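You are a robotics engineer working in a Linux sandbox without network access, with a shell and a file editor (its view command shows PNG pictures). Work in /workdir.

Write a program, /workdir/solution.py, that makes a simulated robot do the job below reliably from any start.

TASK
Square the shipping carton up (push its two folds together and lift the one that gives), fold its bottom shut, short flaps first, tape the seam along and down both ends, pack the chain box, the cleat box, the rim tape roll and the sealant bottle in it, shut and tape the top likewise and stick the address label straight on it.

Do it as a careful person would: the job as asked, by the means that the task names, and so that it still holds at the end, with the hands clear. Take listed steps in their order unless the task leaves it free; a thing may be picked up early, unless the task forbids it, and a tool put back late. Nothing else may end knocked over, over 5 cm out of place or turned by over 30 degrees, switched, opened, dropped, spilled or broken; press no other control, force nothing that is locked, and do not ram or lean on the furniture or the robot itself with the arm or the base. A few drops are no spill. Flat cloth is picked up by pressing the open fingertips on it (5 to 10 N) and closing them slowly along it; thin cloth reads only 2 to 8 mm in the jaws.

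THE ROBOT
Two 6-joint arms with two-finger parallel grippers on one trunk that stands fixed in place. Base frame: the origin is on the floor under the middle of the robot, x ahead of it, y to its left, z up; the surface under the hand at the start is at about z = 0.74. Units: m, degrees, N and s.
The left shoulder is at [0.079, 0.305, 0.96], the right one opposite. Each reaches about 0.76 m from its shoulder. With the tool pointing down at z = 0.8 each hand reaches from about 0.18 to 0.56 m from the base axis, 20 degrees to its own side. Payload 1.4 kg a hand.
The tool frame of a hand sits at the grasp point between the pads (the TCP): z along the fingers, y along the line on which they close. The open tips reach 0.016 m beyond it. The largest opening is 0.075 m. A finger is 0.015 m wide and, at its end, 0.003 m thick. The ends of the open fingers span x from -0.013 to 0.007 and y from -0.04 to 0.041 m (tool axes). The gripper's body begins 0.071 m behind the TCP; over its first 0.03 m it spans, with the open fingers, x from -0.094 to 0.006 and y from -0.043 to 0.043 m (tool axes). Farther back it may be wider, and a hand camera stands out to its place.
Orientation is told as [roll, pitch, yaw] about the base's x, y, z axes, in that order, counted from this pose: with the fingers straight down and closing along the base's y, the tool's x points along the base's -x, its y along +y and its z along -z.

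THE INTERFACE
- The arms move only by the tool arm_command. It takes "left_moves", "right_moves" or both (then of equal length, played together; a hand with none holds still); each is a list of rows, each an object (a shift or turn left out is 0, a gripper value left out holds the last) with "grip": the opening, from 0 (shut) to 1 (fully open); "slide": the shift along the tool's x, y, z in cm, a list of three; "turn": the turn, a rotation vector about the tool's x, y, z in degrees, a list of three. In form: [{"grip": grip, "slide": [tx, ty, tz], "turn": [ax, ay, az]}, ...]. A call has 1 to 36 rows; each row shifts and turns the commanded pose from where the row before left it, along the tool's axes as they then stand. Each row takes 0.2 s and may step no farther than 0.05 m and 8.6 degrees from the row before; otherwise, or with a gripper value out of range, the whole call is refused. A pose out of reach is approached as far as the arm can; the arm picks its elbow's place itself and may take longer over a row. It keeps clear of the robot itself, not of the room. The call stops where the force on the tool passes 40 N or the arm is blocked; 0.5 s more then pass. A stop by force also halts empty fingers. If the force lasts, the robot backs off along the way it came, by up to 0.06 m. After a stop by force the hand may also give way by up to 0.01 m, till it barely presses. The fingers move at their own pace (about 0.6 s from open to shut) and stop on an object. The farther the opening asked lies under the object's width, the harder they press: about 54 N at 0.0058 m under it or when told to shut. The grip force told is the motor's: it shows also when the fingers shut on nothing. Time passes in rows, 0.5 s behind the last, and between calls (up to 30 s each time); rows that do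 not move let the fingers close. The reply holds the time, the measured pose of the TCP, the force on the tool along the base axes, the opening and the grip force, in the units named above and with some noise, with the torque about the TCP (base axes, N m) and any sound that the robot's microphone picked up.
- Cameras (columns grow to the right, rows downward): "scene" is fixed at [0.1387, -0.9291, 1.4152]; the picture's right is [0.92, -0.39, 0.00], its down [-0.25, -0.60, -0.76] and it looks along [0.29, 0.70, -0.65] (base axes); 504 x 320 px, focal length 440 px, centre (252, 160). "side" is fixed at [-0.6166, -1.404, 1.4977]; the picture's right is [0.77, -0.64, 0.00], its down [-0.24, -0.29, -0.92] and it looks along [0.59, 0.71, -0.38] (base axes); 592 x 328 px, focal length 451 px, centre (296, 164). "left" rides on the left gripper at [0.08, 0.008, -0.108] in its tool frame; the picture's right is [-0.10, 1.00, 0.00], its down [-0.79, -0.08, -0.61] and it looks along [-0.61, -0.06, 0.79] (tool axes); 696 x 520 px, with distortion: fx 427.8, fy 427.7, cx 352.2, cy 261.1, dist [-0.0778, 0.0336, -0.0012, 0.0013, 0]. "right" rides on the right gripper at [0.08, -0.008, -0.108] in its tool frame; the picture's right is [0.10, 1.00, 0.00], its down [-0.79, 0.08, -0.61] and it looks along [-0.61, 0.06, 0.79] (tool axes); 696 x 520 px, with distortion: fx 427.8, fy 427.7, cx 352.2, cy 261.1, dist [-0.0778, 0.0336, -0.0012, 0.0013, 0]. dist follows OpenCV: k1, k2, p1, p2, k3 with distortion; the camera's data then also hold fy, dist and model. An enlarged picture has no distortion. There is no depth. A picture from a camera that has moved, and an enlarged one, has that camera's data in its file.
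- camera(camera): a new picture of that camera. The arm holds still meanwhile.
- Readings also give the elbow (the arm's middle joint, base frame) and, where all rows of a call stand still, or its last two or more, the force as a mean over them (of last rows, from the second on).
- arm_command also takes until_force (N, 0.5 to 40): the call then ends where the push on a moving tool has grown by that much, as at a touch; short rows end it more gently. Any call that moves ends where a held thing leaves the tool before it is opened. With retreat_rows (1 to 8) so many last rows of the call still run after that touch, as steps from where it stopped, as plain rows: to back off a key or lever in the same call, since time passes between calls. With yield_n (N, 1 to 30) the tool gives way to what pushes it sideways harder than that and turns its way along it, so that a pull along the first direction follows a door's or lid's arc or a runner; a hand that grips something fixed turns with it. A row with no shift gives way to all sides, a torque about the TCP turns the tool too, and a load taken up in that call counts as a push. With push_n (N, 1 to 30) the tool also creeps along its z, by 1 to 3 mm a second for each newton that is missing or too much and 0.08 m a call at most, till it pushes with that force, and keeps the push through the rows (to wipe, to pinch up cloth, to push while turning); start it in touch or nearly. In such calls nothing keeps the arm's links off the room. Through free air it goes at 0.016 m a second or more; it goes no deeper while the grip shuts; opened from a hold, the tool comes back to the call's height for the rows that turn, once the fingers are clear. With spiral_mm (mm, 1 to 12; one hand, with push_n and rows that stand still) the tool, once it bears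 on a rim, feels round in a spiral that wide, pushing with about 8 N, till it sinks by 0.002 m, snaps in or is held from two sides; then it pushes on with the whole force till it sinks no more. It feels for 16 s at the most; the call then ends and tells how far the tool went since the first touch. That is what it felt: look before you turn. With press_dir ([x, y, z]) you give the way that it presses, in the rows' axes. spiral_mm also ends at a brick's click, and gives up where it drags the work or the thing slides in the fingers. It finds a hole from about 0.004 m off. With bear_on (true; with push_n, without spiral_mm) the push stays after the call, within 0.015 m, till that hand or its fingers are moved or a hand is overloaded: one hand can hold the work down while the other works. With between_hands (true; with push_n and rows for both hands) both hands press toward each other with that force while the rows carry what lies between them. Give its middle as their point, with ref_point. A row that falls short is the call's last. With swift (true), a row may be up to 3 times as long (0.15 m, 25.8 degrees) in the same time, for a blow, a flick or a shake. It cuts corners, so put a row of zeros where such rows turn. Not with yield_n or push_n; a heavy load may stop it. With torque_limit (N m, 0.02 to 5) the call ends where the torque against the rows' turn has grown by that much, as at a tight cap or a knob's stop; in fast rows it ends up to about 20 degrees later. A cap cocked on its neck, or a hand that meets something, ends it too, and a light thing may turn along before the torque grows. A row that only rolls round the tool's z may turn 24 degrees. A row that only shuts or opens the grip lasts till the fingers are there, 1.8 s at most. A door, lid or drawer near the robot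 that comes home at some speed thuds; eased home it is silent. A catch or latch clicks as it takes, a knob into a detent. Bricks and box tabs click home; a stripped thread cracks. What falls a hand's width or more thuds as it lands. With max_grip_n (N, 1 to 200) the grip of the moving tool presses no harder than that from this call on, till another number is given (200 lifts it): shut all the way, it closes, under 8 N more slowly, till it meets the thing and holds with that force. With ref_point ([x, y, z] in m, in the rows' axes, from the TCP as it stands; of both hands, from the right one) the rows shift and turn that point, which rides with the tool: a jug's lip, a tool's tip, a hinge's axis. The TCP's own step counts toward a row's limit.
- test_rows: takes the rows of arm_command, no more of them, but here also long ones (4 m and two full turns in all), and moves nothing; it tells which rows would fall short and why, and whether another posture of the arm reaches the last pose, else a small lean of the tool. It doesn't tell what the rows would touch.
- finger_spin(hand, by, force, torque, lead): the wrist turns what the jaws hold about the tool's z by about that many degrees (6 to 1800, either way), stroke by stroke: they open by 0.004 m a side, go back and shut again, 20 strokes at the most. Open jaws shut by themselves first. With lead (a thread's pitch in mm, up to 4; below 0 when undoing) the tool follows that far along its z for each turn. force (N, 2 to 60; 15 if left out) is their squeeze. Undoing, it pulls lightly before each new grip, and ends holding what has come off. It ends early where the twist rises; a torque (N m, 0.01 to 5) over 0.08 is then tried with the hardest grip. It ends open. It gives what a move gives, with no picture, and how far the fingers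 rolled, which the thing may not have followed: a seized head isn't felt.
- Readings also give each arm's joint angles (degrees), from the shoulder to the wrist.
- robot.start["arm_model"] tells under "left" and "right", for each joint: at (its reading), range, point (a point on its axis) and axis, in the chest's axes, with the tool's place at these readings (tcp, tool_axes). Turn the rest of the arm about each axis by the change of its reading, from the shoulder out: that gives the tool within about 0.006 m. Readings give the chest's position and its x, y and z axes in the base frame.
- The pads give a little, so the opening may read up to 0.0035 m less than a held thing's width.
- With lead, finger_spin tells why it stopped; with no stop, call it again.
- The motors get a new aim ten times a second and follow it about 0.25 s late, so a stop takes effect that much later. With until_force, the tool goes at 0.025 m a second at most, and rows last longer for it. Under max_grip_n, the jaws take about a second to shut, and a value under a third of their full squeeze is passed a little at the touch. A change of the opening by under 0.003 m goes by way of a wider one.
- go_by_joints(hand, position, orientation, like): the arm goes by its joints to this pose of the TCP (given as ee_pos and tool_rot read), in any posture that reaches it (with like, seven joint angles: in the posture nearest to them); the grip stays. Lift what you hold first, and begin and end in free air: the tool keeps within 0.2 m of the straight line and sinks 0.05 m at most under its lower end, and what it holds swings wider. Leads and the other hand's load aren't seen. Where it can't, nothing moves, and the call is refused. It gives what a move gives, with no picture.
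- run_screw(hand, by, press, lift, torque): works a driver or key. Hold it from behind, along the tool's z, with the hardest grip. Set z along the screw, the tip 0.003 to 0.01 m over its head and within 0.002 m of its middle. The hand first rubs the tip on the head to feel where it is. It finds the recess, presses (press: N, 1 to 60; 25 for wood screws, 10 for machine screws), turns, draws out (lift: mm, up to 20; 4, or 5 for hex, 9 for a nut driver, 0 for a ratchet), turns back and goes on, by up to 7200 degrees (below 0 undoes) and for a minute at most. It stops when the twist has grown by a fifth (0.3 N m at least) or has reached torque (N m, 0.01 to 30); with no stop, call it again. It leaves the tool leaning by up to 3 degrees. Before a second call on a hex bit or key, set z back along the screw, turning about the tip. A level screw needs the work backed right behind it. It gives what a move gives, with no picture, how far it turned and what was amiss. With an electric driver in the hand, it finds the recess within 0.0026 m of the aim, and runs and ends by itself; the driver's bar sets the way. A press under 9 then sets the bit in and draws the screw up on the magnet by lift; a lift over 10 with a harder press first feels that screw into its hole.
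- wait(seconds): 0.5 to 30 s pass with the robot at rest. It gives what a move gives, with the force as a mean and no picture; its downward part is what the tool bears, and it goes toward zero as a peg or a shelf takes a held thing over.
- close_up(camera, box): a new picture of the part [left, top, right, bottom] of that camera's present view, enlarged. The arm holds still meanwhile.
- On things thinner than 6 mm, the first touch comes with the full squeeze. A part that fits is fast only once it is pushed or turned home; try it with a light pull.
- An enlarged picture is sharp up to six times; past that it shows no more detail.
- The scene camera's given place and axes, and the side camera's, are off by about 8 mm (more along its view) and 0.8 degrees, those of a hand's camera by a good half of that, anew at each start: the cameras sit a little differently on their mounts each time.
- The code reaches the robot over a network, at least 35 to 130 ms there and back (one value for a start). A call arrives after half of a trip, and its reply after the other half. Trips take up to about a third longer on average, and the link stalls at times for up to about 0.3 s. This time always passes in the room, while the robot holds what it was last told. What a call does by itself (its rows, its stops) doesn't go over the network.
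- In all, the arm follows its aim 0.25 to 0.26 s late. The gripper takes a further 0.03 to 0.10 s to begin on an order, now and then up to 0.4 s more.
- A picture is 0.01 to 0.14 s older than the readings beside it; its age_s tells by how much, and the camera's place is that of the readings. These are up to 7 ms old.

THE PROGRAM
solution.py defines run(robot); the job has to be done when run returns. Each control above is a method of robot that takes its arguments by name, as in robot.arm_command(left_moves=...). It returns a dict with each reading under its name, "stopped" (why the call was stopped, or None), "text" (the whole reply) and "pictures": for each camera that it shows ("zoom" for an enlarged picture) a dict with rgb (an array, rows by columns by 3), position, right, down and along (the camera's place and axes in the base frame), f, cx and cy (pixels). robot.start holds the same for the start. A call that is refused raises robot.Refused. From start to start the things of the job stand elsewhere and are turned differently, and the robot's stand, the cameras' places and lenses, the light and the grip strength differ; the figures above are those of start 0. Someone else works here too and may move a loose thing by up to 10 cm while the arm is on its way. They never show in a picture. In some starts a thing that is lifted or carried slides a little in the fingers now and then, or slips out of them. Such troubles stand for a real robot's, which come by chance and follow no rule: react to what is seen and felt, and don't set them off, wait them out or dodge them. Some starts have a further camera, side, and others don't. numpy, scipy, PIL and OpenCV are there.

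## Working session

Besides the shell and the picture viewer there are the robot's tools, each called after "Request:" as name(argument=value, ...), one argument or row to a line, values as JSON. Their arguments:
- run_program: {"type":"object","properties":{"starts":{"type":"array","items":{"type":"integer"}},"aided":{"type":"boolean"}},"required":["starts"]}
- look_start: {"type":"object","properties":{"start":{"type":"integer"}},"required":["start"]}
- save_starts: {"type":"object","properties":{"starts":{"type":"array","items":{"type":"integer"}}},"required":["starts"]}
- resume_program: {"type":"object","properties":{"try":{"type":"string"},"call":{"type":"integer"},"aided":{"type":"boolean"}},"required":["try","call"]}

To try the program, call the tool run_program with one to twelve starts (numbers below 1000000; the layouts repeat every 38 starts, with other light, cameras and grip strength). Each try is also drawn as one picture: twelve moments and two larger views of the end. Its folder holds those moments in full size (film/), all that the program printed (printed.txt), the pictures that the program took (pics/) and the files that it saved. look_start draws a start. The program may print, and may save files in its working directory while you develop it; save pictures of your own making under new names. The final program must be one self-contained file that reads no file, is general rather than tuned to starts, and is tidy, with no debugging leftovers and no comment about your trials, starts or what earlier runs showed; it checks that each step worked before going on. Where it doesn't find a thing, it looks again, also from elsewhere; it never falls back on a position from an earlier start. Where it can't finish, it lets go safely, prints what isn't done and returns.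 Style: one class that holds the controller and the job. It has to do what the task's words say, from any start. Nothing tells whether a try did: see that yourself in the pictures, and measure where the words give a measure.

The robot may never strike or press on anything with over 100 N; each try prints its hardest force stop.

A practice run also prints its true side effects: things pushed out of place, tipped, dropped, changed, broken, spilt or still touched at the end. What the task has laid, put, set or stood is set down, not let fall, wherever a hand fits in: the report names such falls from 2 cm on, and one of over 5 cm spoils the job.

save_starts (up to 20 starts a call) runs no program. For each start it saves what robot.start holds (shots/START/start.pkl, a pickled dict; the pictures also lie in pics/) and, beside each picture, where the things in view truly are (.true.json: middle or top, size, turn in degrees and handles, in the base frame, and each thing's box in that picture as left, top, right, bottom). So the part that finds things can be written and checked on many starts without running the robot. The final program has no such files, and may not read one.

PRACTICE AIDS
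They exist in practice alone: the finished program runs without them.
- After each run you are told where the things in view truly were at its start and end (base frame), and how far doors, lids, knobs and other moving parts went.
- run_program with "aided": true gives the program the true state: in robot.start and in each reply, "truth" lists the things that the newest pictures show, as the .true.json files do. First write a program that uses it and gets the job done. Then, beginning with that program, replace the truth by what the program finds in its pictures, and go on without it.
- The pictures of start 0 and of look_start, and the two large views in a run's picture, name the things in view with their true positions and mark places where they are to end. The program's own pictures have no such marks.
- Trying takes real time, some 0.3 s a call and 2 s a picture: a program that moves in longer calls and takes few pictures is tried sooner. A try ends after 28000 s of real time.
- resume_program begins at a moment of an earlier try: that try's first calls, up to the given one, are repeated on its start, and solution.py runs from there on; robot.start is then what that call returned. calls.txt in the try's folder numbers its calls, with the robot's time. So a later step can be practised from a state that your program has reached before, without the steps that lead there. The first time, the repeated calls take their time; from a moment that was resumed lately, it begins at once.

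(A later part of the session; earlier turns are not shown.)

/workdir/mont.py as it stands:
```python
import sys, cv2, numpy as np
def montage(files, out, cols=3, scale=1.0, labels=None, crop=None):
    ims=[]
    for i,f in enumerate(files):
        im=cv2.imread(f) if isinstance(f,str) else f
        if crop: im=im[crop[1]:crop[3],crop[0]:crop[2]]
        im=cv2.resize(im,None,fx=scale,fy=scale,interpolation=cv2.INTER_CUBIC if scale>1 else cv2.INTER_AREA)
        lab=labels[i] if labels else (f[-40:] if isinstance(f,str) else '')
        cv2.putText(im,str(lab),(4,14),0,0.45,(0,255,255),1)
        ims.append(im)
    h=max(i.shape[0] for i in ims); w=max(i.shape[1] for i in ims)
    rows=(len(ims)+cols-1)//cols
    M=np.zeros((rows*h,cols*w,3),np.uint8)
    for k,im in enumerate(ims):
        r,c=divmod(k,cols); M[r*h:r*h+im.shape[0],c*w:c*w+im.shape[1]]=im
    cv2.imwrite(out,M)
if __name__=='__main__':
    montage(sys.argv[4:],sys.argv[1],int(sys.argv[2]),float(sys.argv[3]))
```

View /workdir/tmp/m.png

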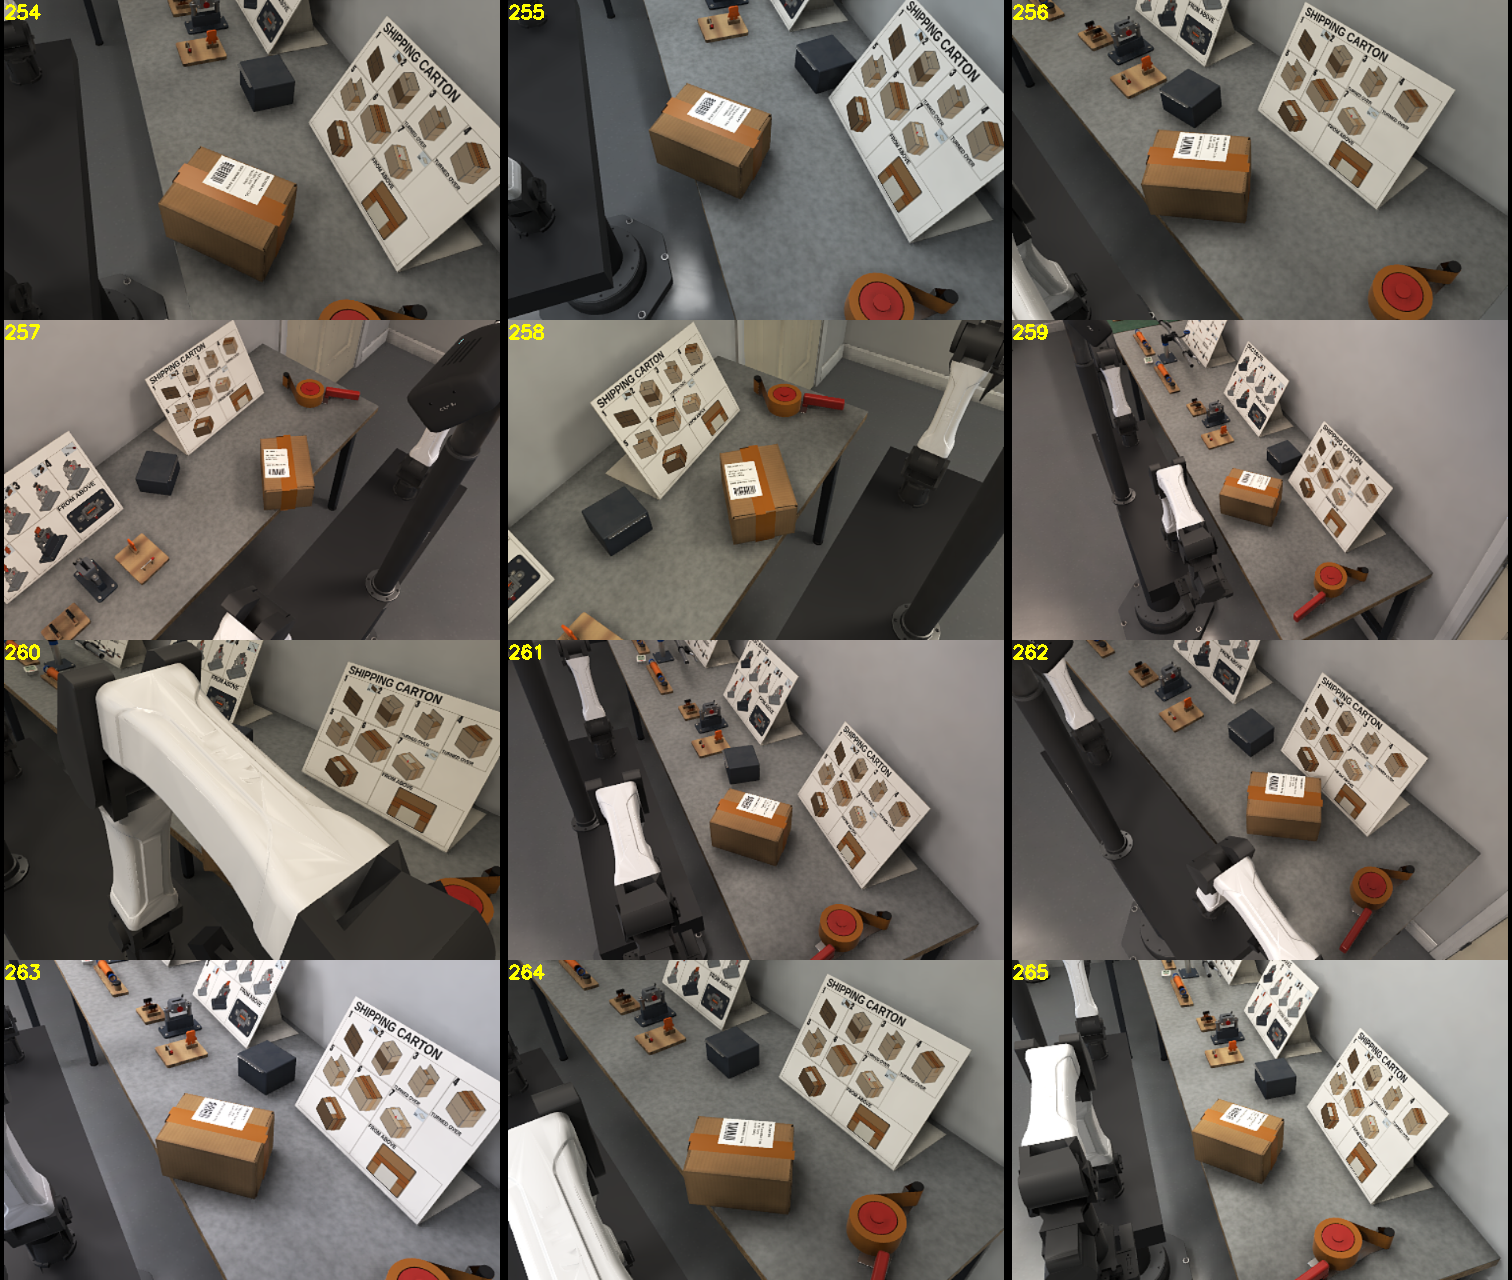

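View /workdir/runs/092_start258/film.png

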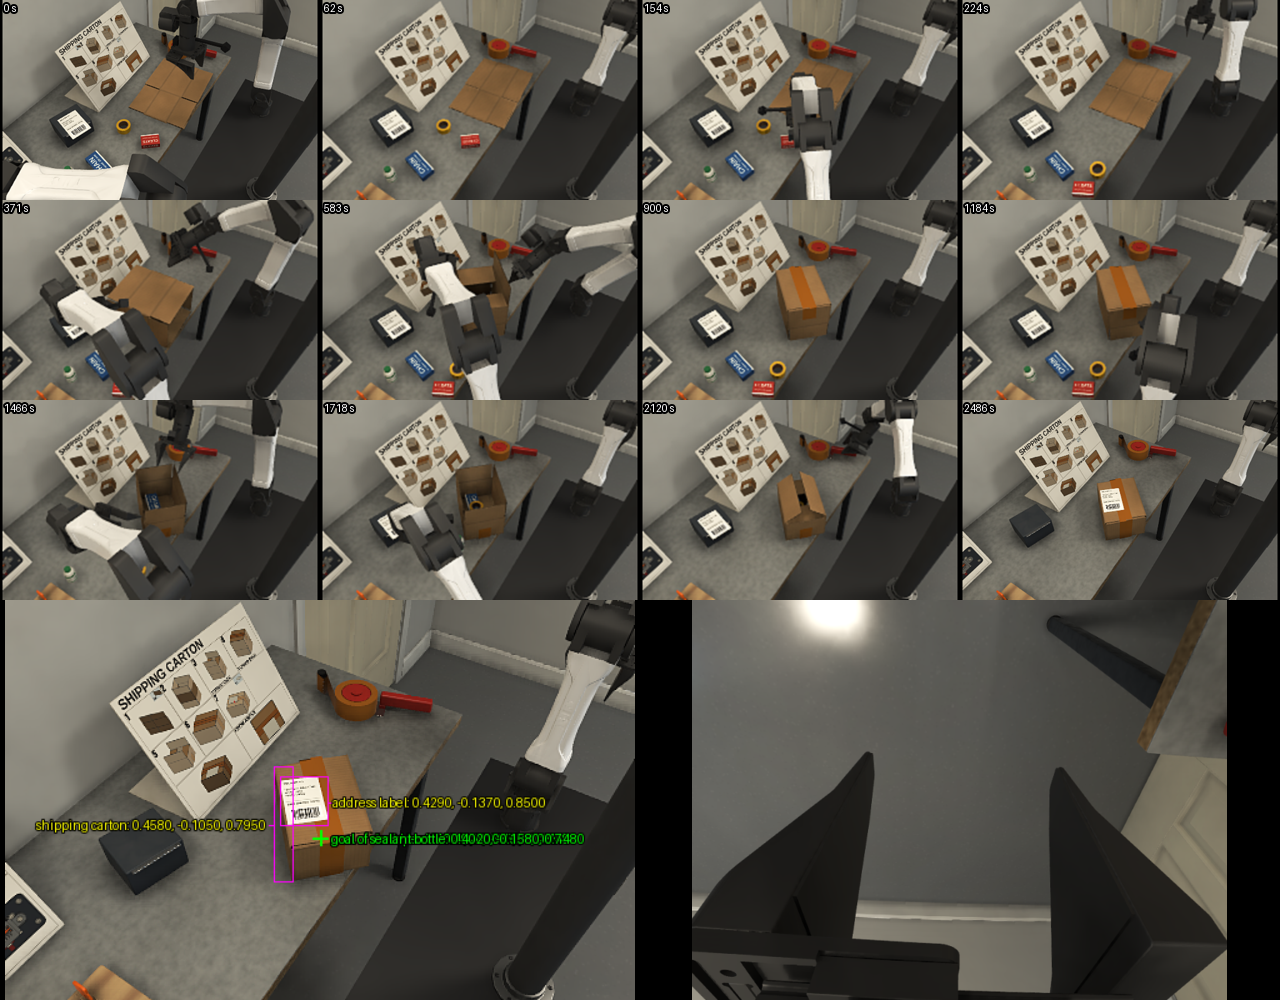

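View /workdir/runs/092_start259/film.png

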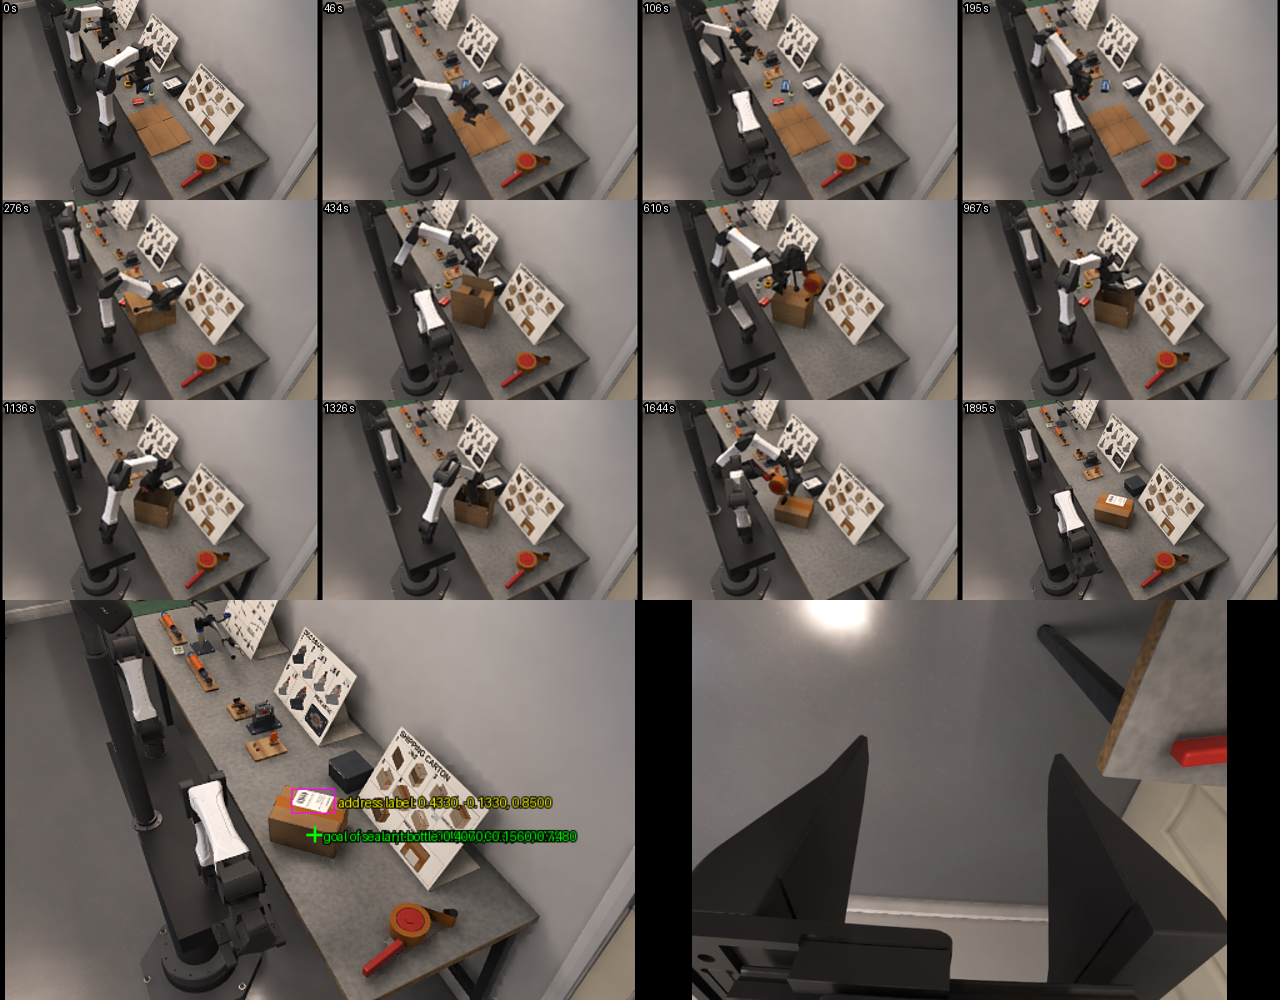

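```bash
cd /workdir && ord(){ ls runs/092_start$1/pics/*.png | awk -F/ '{split($NF,a,"_"); print a[1]+0, $0}' | sort -n | cut -d' ' -f2; }; ord 259 | sed 's/.*\///; s/.png//' | awk -F_ '$1>560 && $1<760' | tr '\n' ' '; echo; ord 258 | sed 's/.*\///; s/.png//' | awk -F_ '$1>900' | tr '\n' ' '; echo; ord 260 | tail -14 | sed 's/.*\///' | tr '\n' ' '; python3 mont.py tmp/m.png 6 0.36 $(ord 259 | awk -F/ '{split($NF,a,"_"); if(a[1]>620 && a[1]<720) print}' | head -18) $(ord 260 | tail -12)
```

```text
564_right 581_right 583_left 585_right 586_zoom 587_zoom 590_left 591_zoom 592_zoom 594_left 610_left 611_zoom 612_zoom 617_right 635_right 638_left 640_right 641_zoom 642_zoom 646_left 647_zoom 648_zoom 653_right 673_right 676_left 678_right 679_zoom 680_zoom 687_left 688_right 689_zoom 690_zoom 710_left 713_right 714_zoom 715_zoom 722_left 723_right 724_zoom 725_zoom 742_left 745_right 746_zoom 747_zoom 754_left 755_right 756_zoom 757_zoom 
904_left 905_right 906_zoom 907_zoom 926_left 929_right 930_zoom 931_zoom 937_left 938_right 939_zoom 940_zoom 958_left 962_right 963_zoom 964_zoom 970_left 971_right 972_zoom 973_zoom 989_left 992_right 993_zoom 994_zoom 997_right 998_zoom 999_zoom 1001_right 1017_left 1049_right 1050_zoom 1051_zoom 1054_left 1056_right 1057_zoom 1058_zoom 1061_right 1062_zoom 1063_zoom 1065_right 1083_left 1147_right 1148_zoom 1149_zoom 1153_left 1155_right 1156_zoom 1157_zoom 1161_right 1164_left 1165_zoom 1166_zoom 1169_right 1170_zoom 1171_zoom 1174_left 1176_right 1177_zoom 1178_zoom 1181_left 1182_zoom 1183_zoom 1186_left 1230_right 1231_zoom 1232_zoom 
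941_right.png 942_zoom.png 943_zoom.png 945_left.png 947_right.png 948_zoom.png 949_zoom.png 952_left.png 953_zoom.png 954_zoom.png 958_left.png 1001_right.png 1002_zoom.png 1003_zoom.png 
```

View /workdir/tmp/m.png

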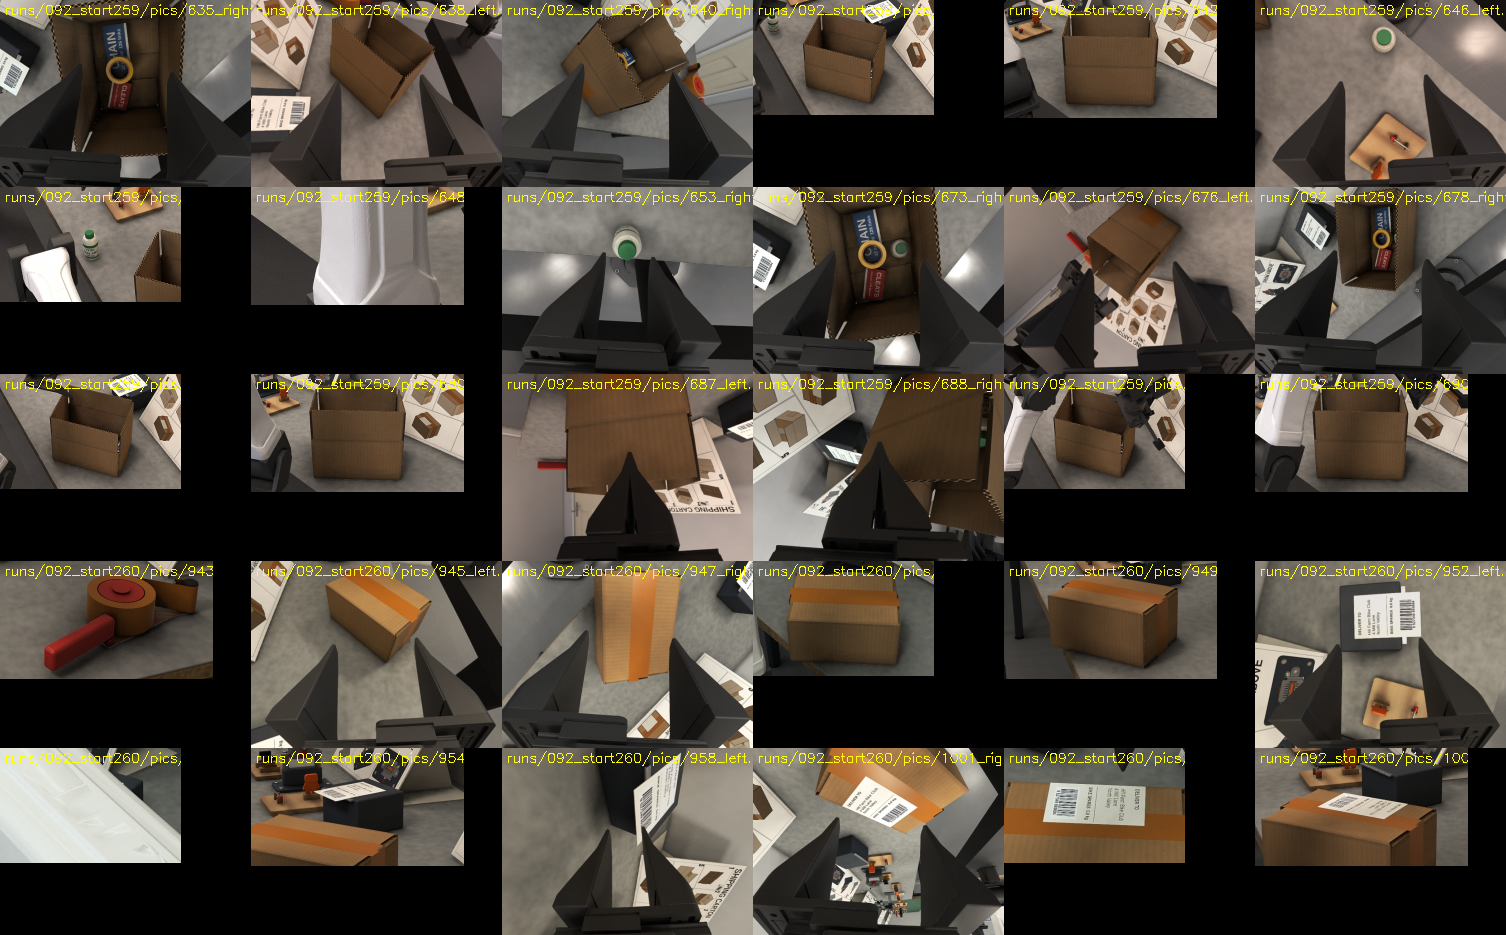

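```bash
cd /workdir && P=runs/092_start258/pics; python3 mont.py tmp/m.png 3 0.62 $P/1001_right.png $P/1017_left.png $P/1083_left.png $P/1049_right.png $P/1050_zoom.png $P/1051_zoom.png; sed -n 950,995p runs/092_start258/calls.txt | awk '{printf "%s:%s:%s  ", $1,$2,$4}'; sed -n '/^    def act/,/^    def go(/p' job.py
```

```text
950:2013.7:arm_command  951:2020.5:arm_command  952:2028.5:arm_command  953:2029.5:arm_command  954:2030.2:arm_command  955:2031.0:arm_command  956:2031.0:camera  957:2033.7:arm_command  958:2034.7:arm_command  959:2035.6:arm_command  960:2036.6:arm_command  961:2037.6:arm_command  962:2038.9:arm_command  963:2046.8:arm_command  964:2049.9:arm_command  965:2057.8:arm_command  966:2058.5:arm_command  967:2059.3:go_by_joints  968:2060.1:arm_command  969:2061.0:arm_command  970:2061.7:arm_command  971:2063.1:arm_command  972:2064.4:arm_command  973:2065.1:arm_command  974:2065.9:arm_command  975:2066.7:arm_command  976:2067.8:arm_command  977:2068.8:arm_command  978:2070.3:wait  979:2071.1:arm_command  980:2072.2:arm_command  981:2073.6:arm_command  982:2074.4:arm_command  983:2075.1:go_by_joints  984:2078.3:arm_command  985:2079.1:go_by_joints  986:2082.8:arm_command  987:2083.9:arm_command  988:2084.0:camera  989:2084.1:close_up  990:2084.2:close_up  991:2092.5:arm_command  992:2093.5:arm_command  993:2093.5:camera  994:2098.7:arm_command  995:2098.7:camera      def act(self, control, **arguments):
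        """Runs a control that moves the arms, and makes sure that it got through."""
        reply = self.call(control, **arguments)
        why = reply['stopped'] or 'out of reach' * ('out of reach' in reply['text'])
        if why or any(self.opening(hand) < 0.005 for hand in self.held):
            self.recover(why)
            raise Trouble(f'the arms stopped: {why or "the jaws are empty"}')

    def recover(self, why):
        """After a stop, works out from the motors' effort where the hands are now commanded to be."""
        self.call('wait', seconds=1)
        self.adrift = set(HANDS)
        for hand in HANDS:
            q = inverse(hand, *self.read_pose(hand))[0]
            points, joint_axes, tcp, _ = forward(hand, q)
            effort = (np.cross(joint_axes, tcp - points) @ self.reading[hand + '_wrist_force']
                      + joint_axes @ self.reading[hand + '_ft_torque'])
            self.sent[hand] = forward(hand, q - np.degrees(effort / STIFFNESS) / (1 + FLEX))[2:]
            if f'({hand} hand): the held thing left' in why or hand in self.held and self.opening(hand) < 0.005:
                self.unload(hand)
            self.goal[hand] = (*self.pose(hand), self.felt(hand))

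    def go(self, hand, point, axes=None, force=NONE, **options):
```

View /workdir/tmp/m.png

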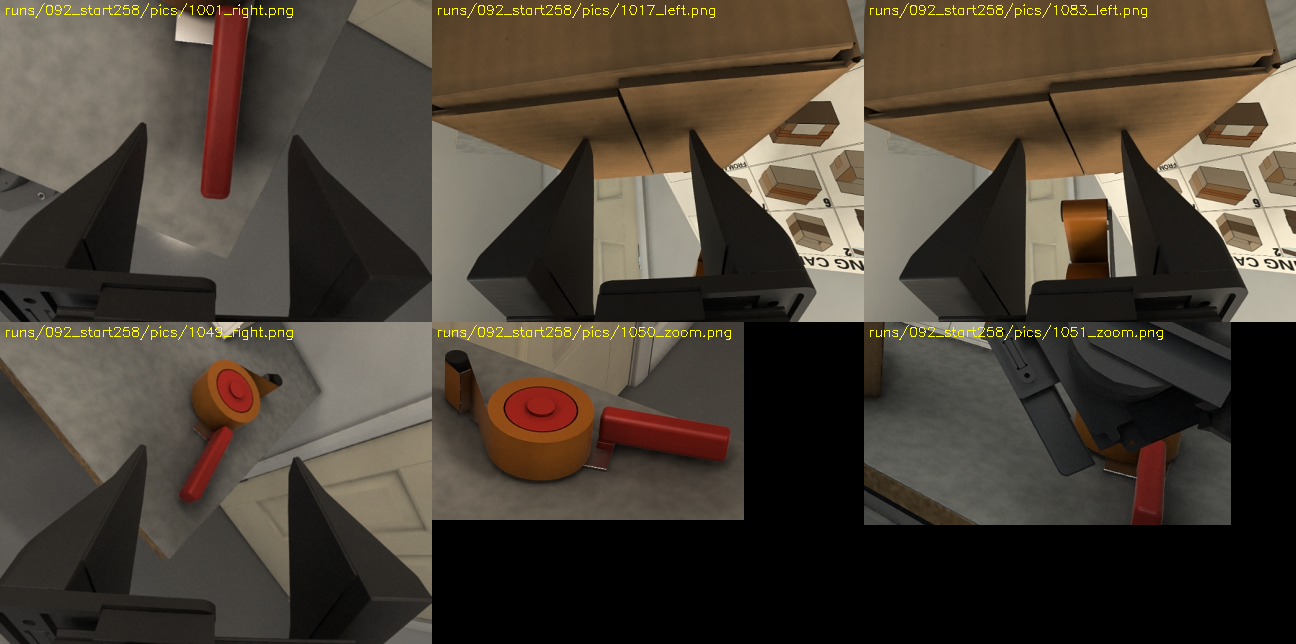

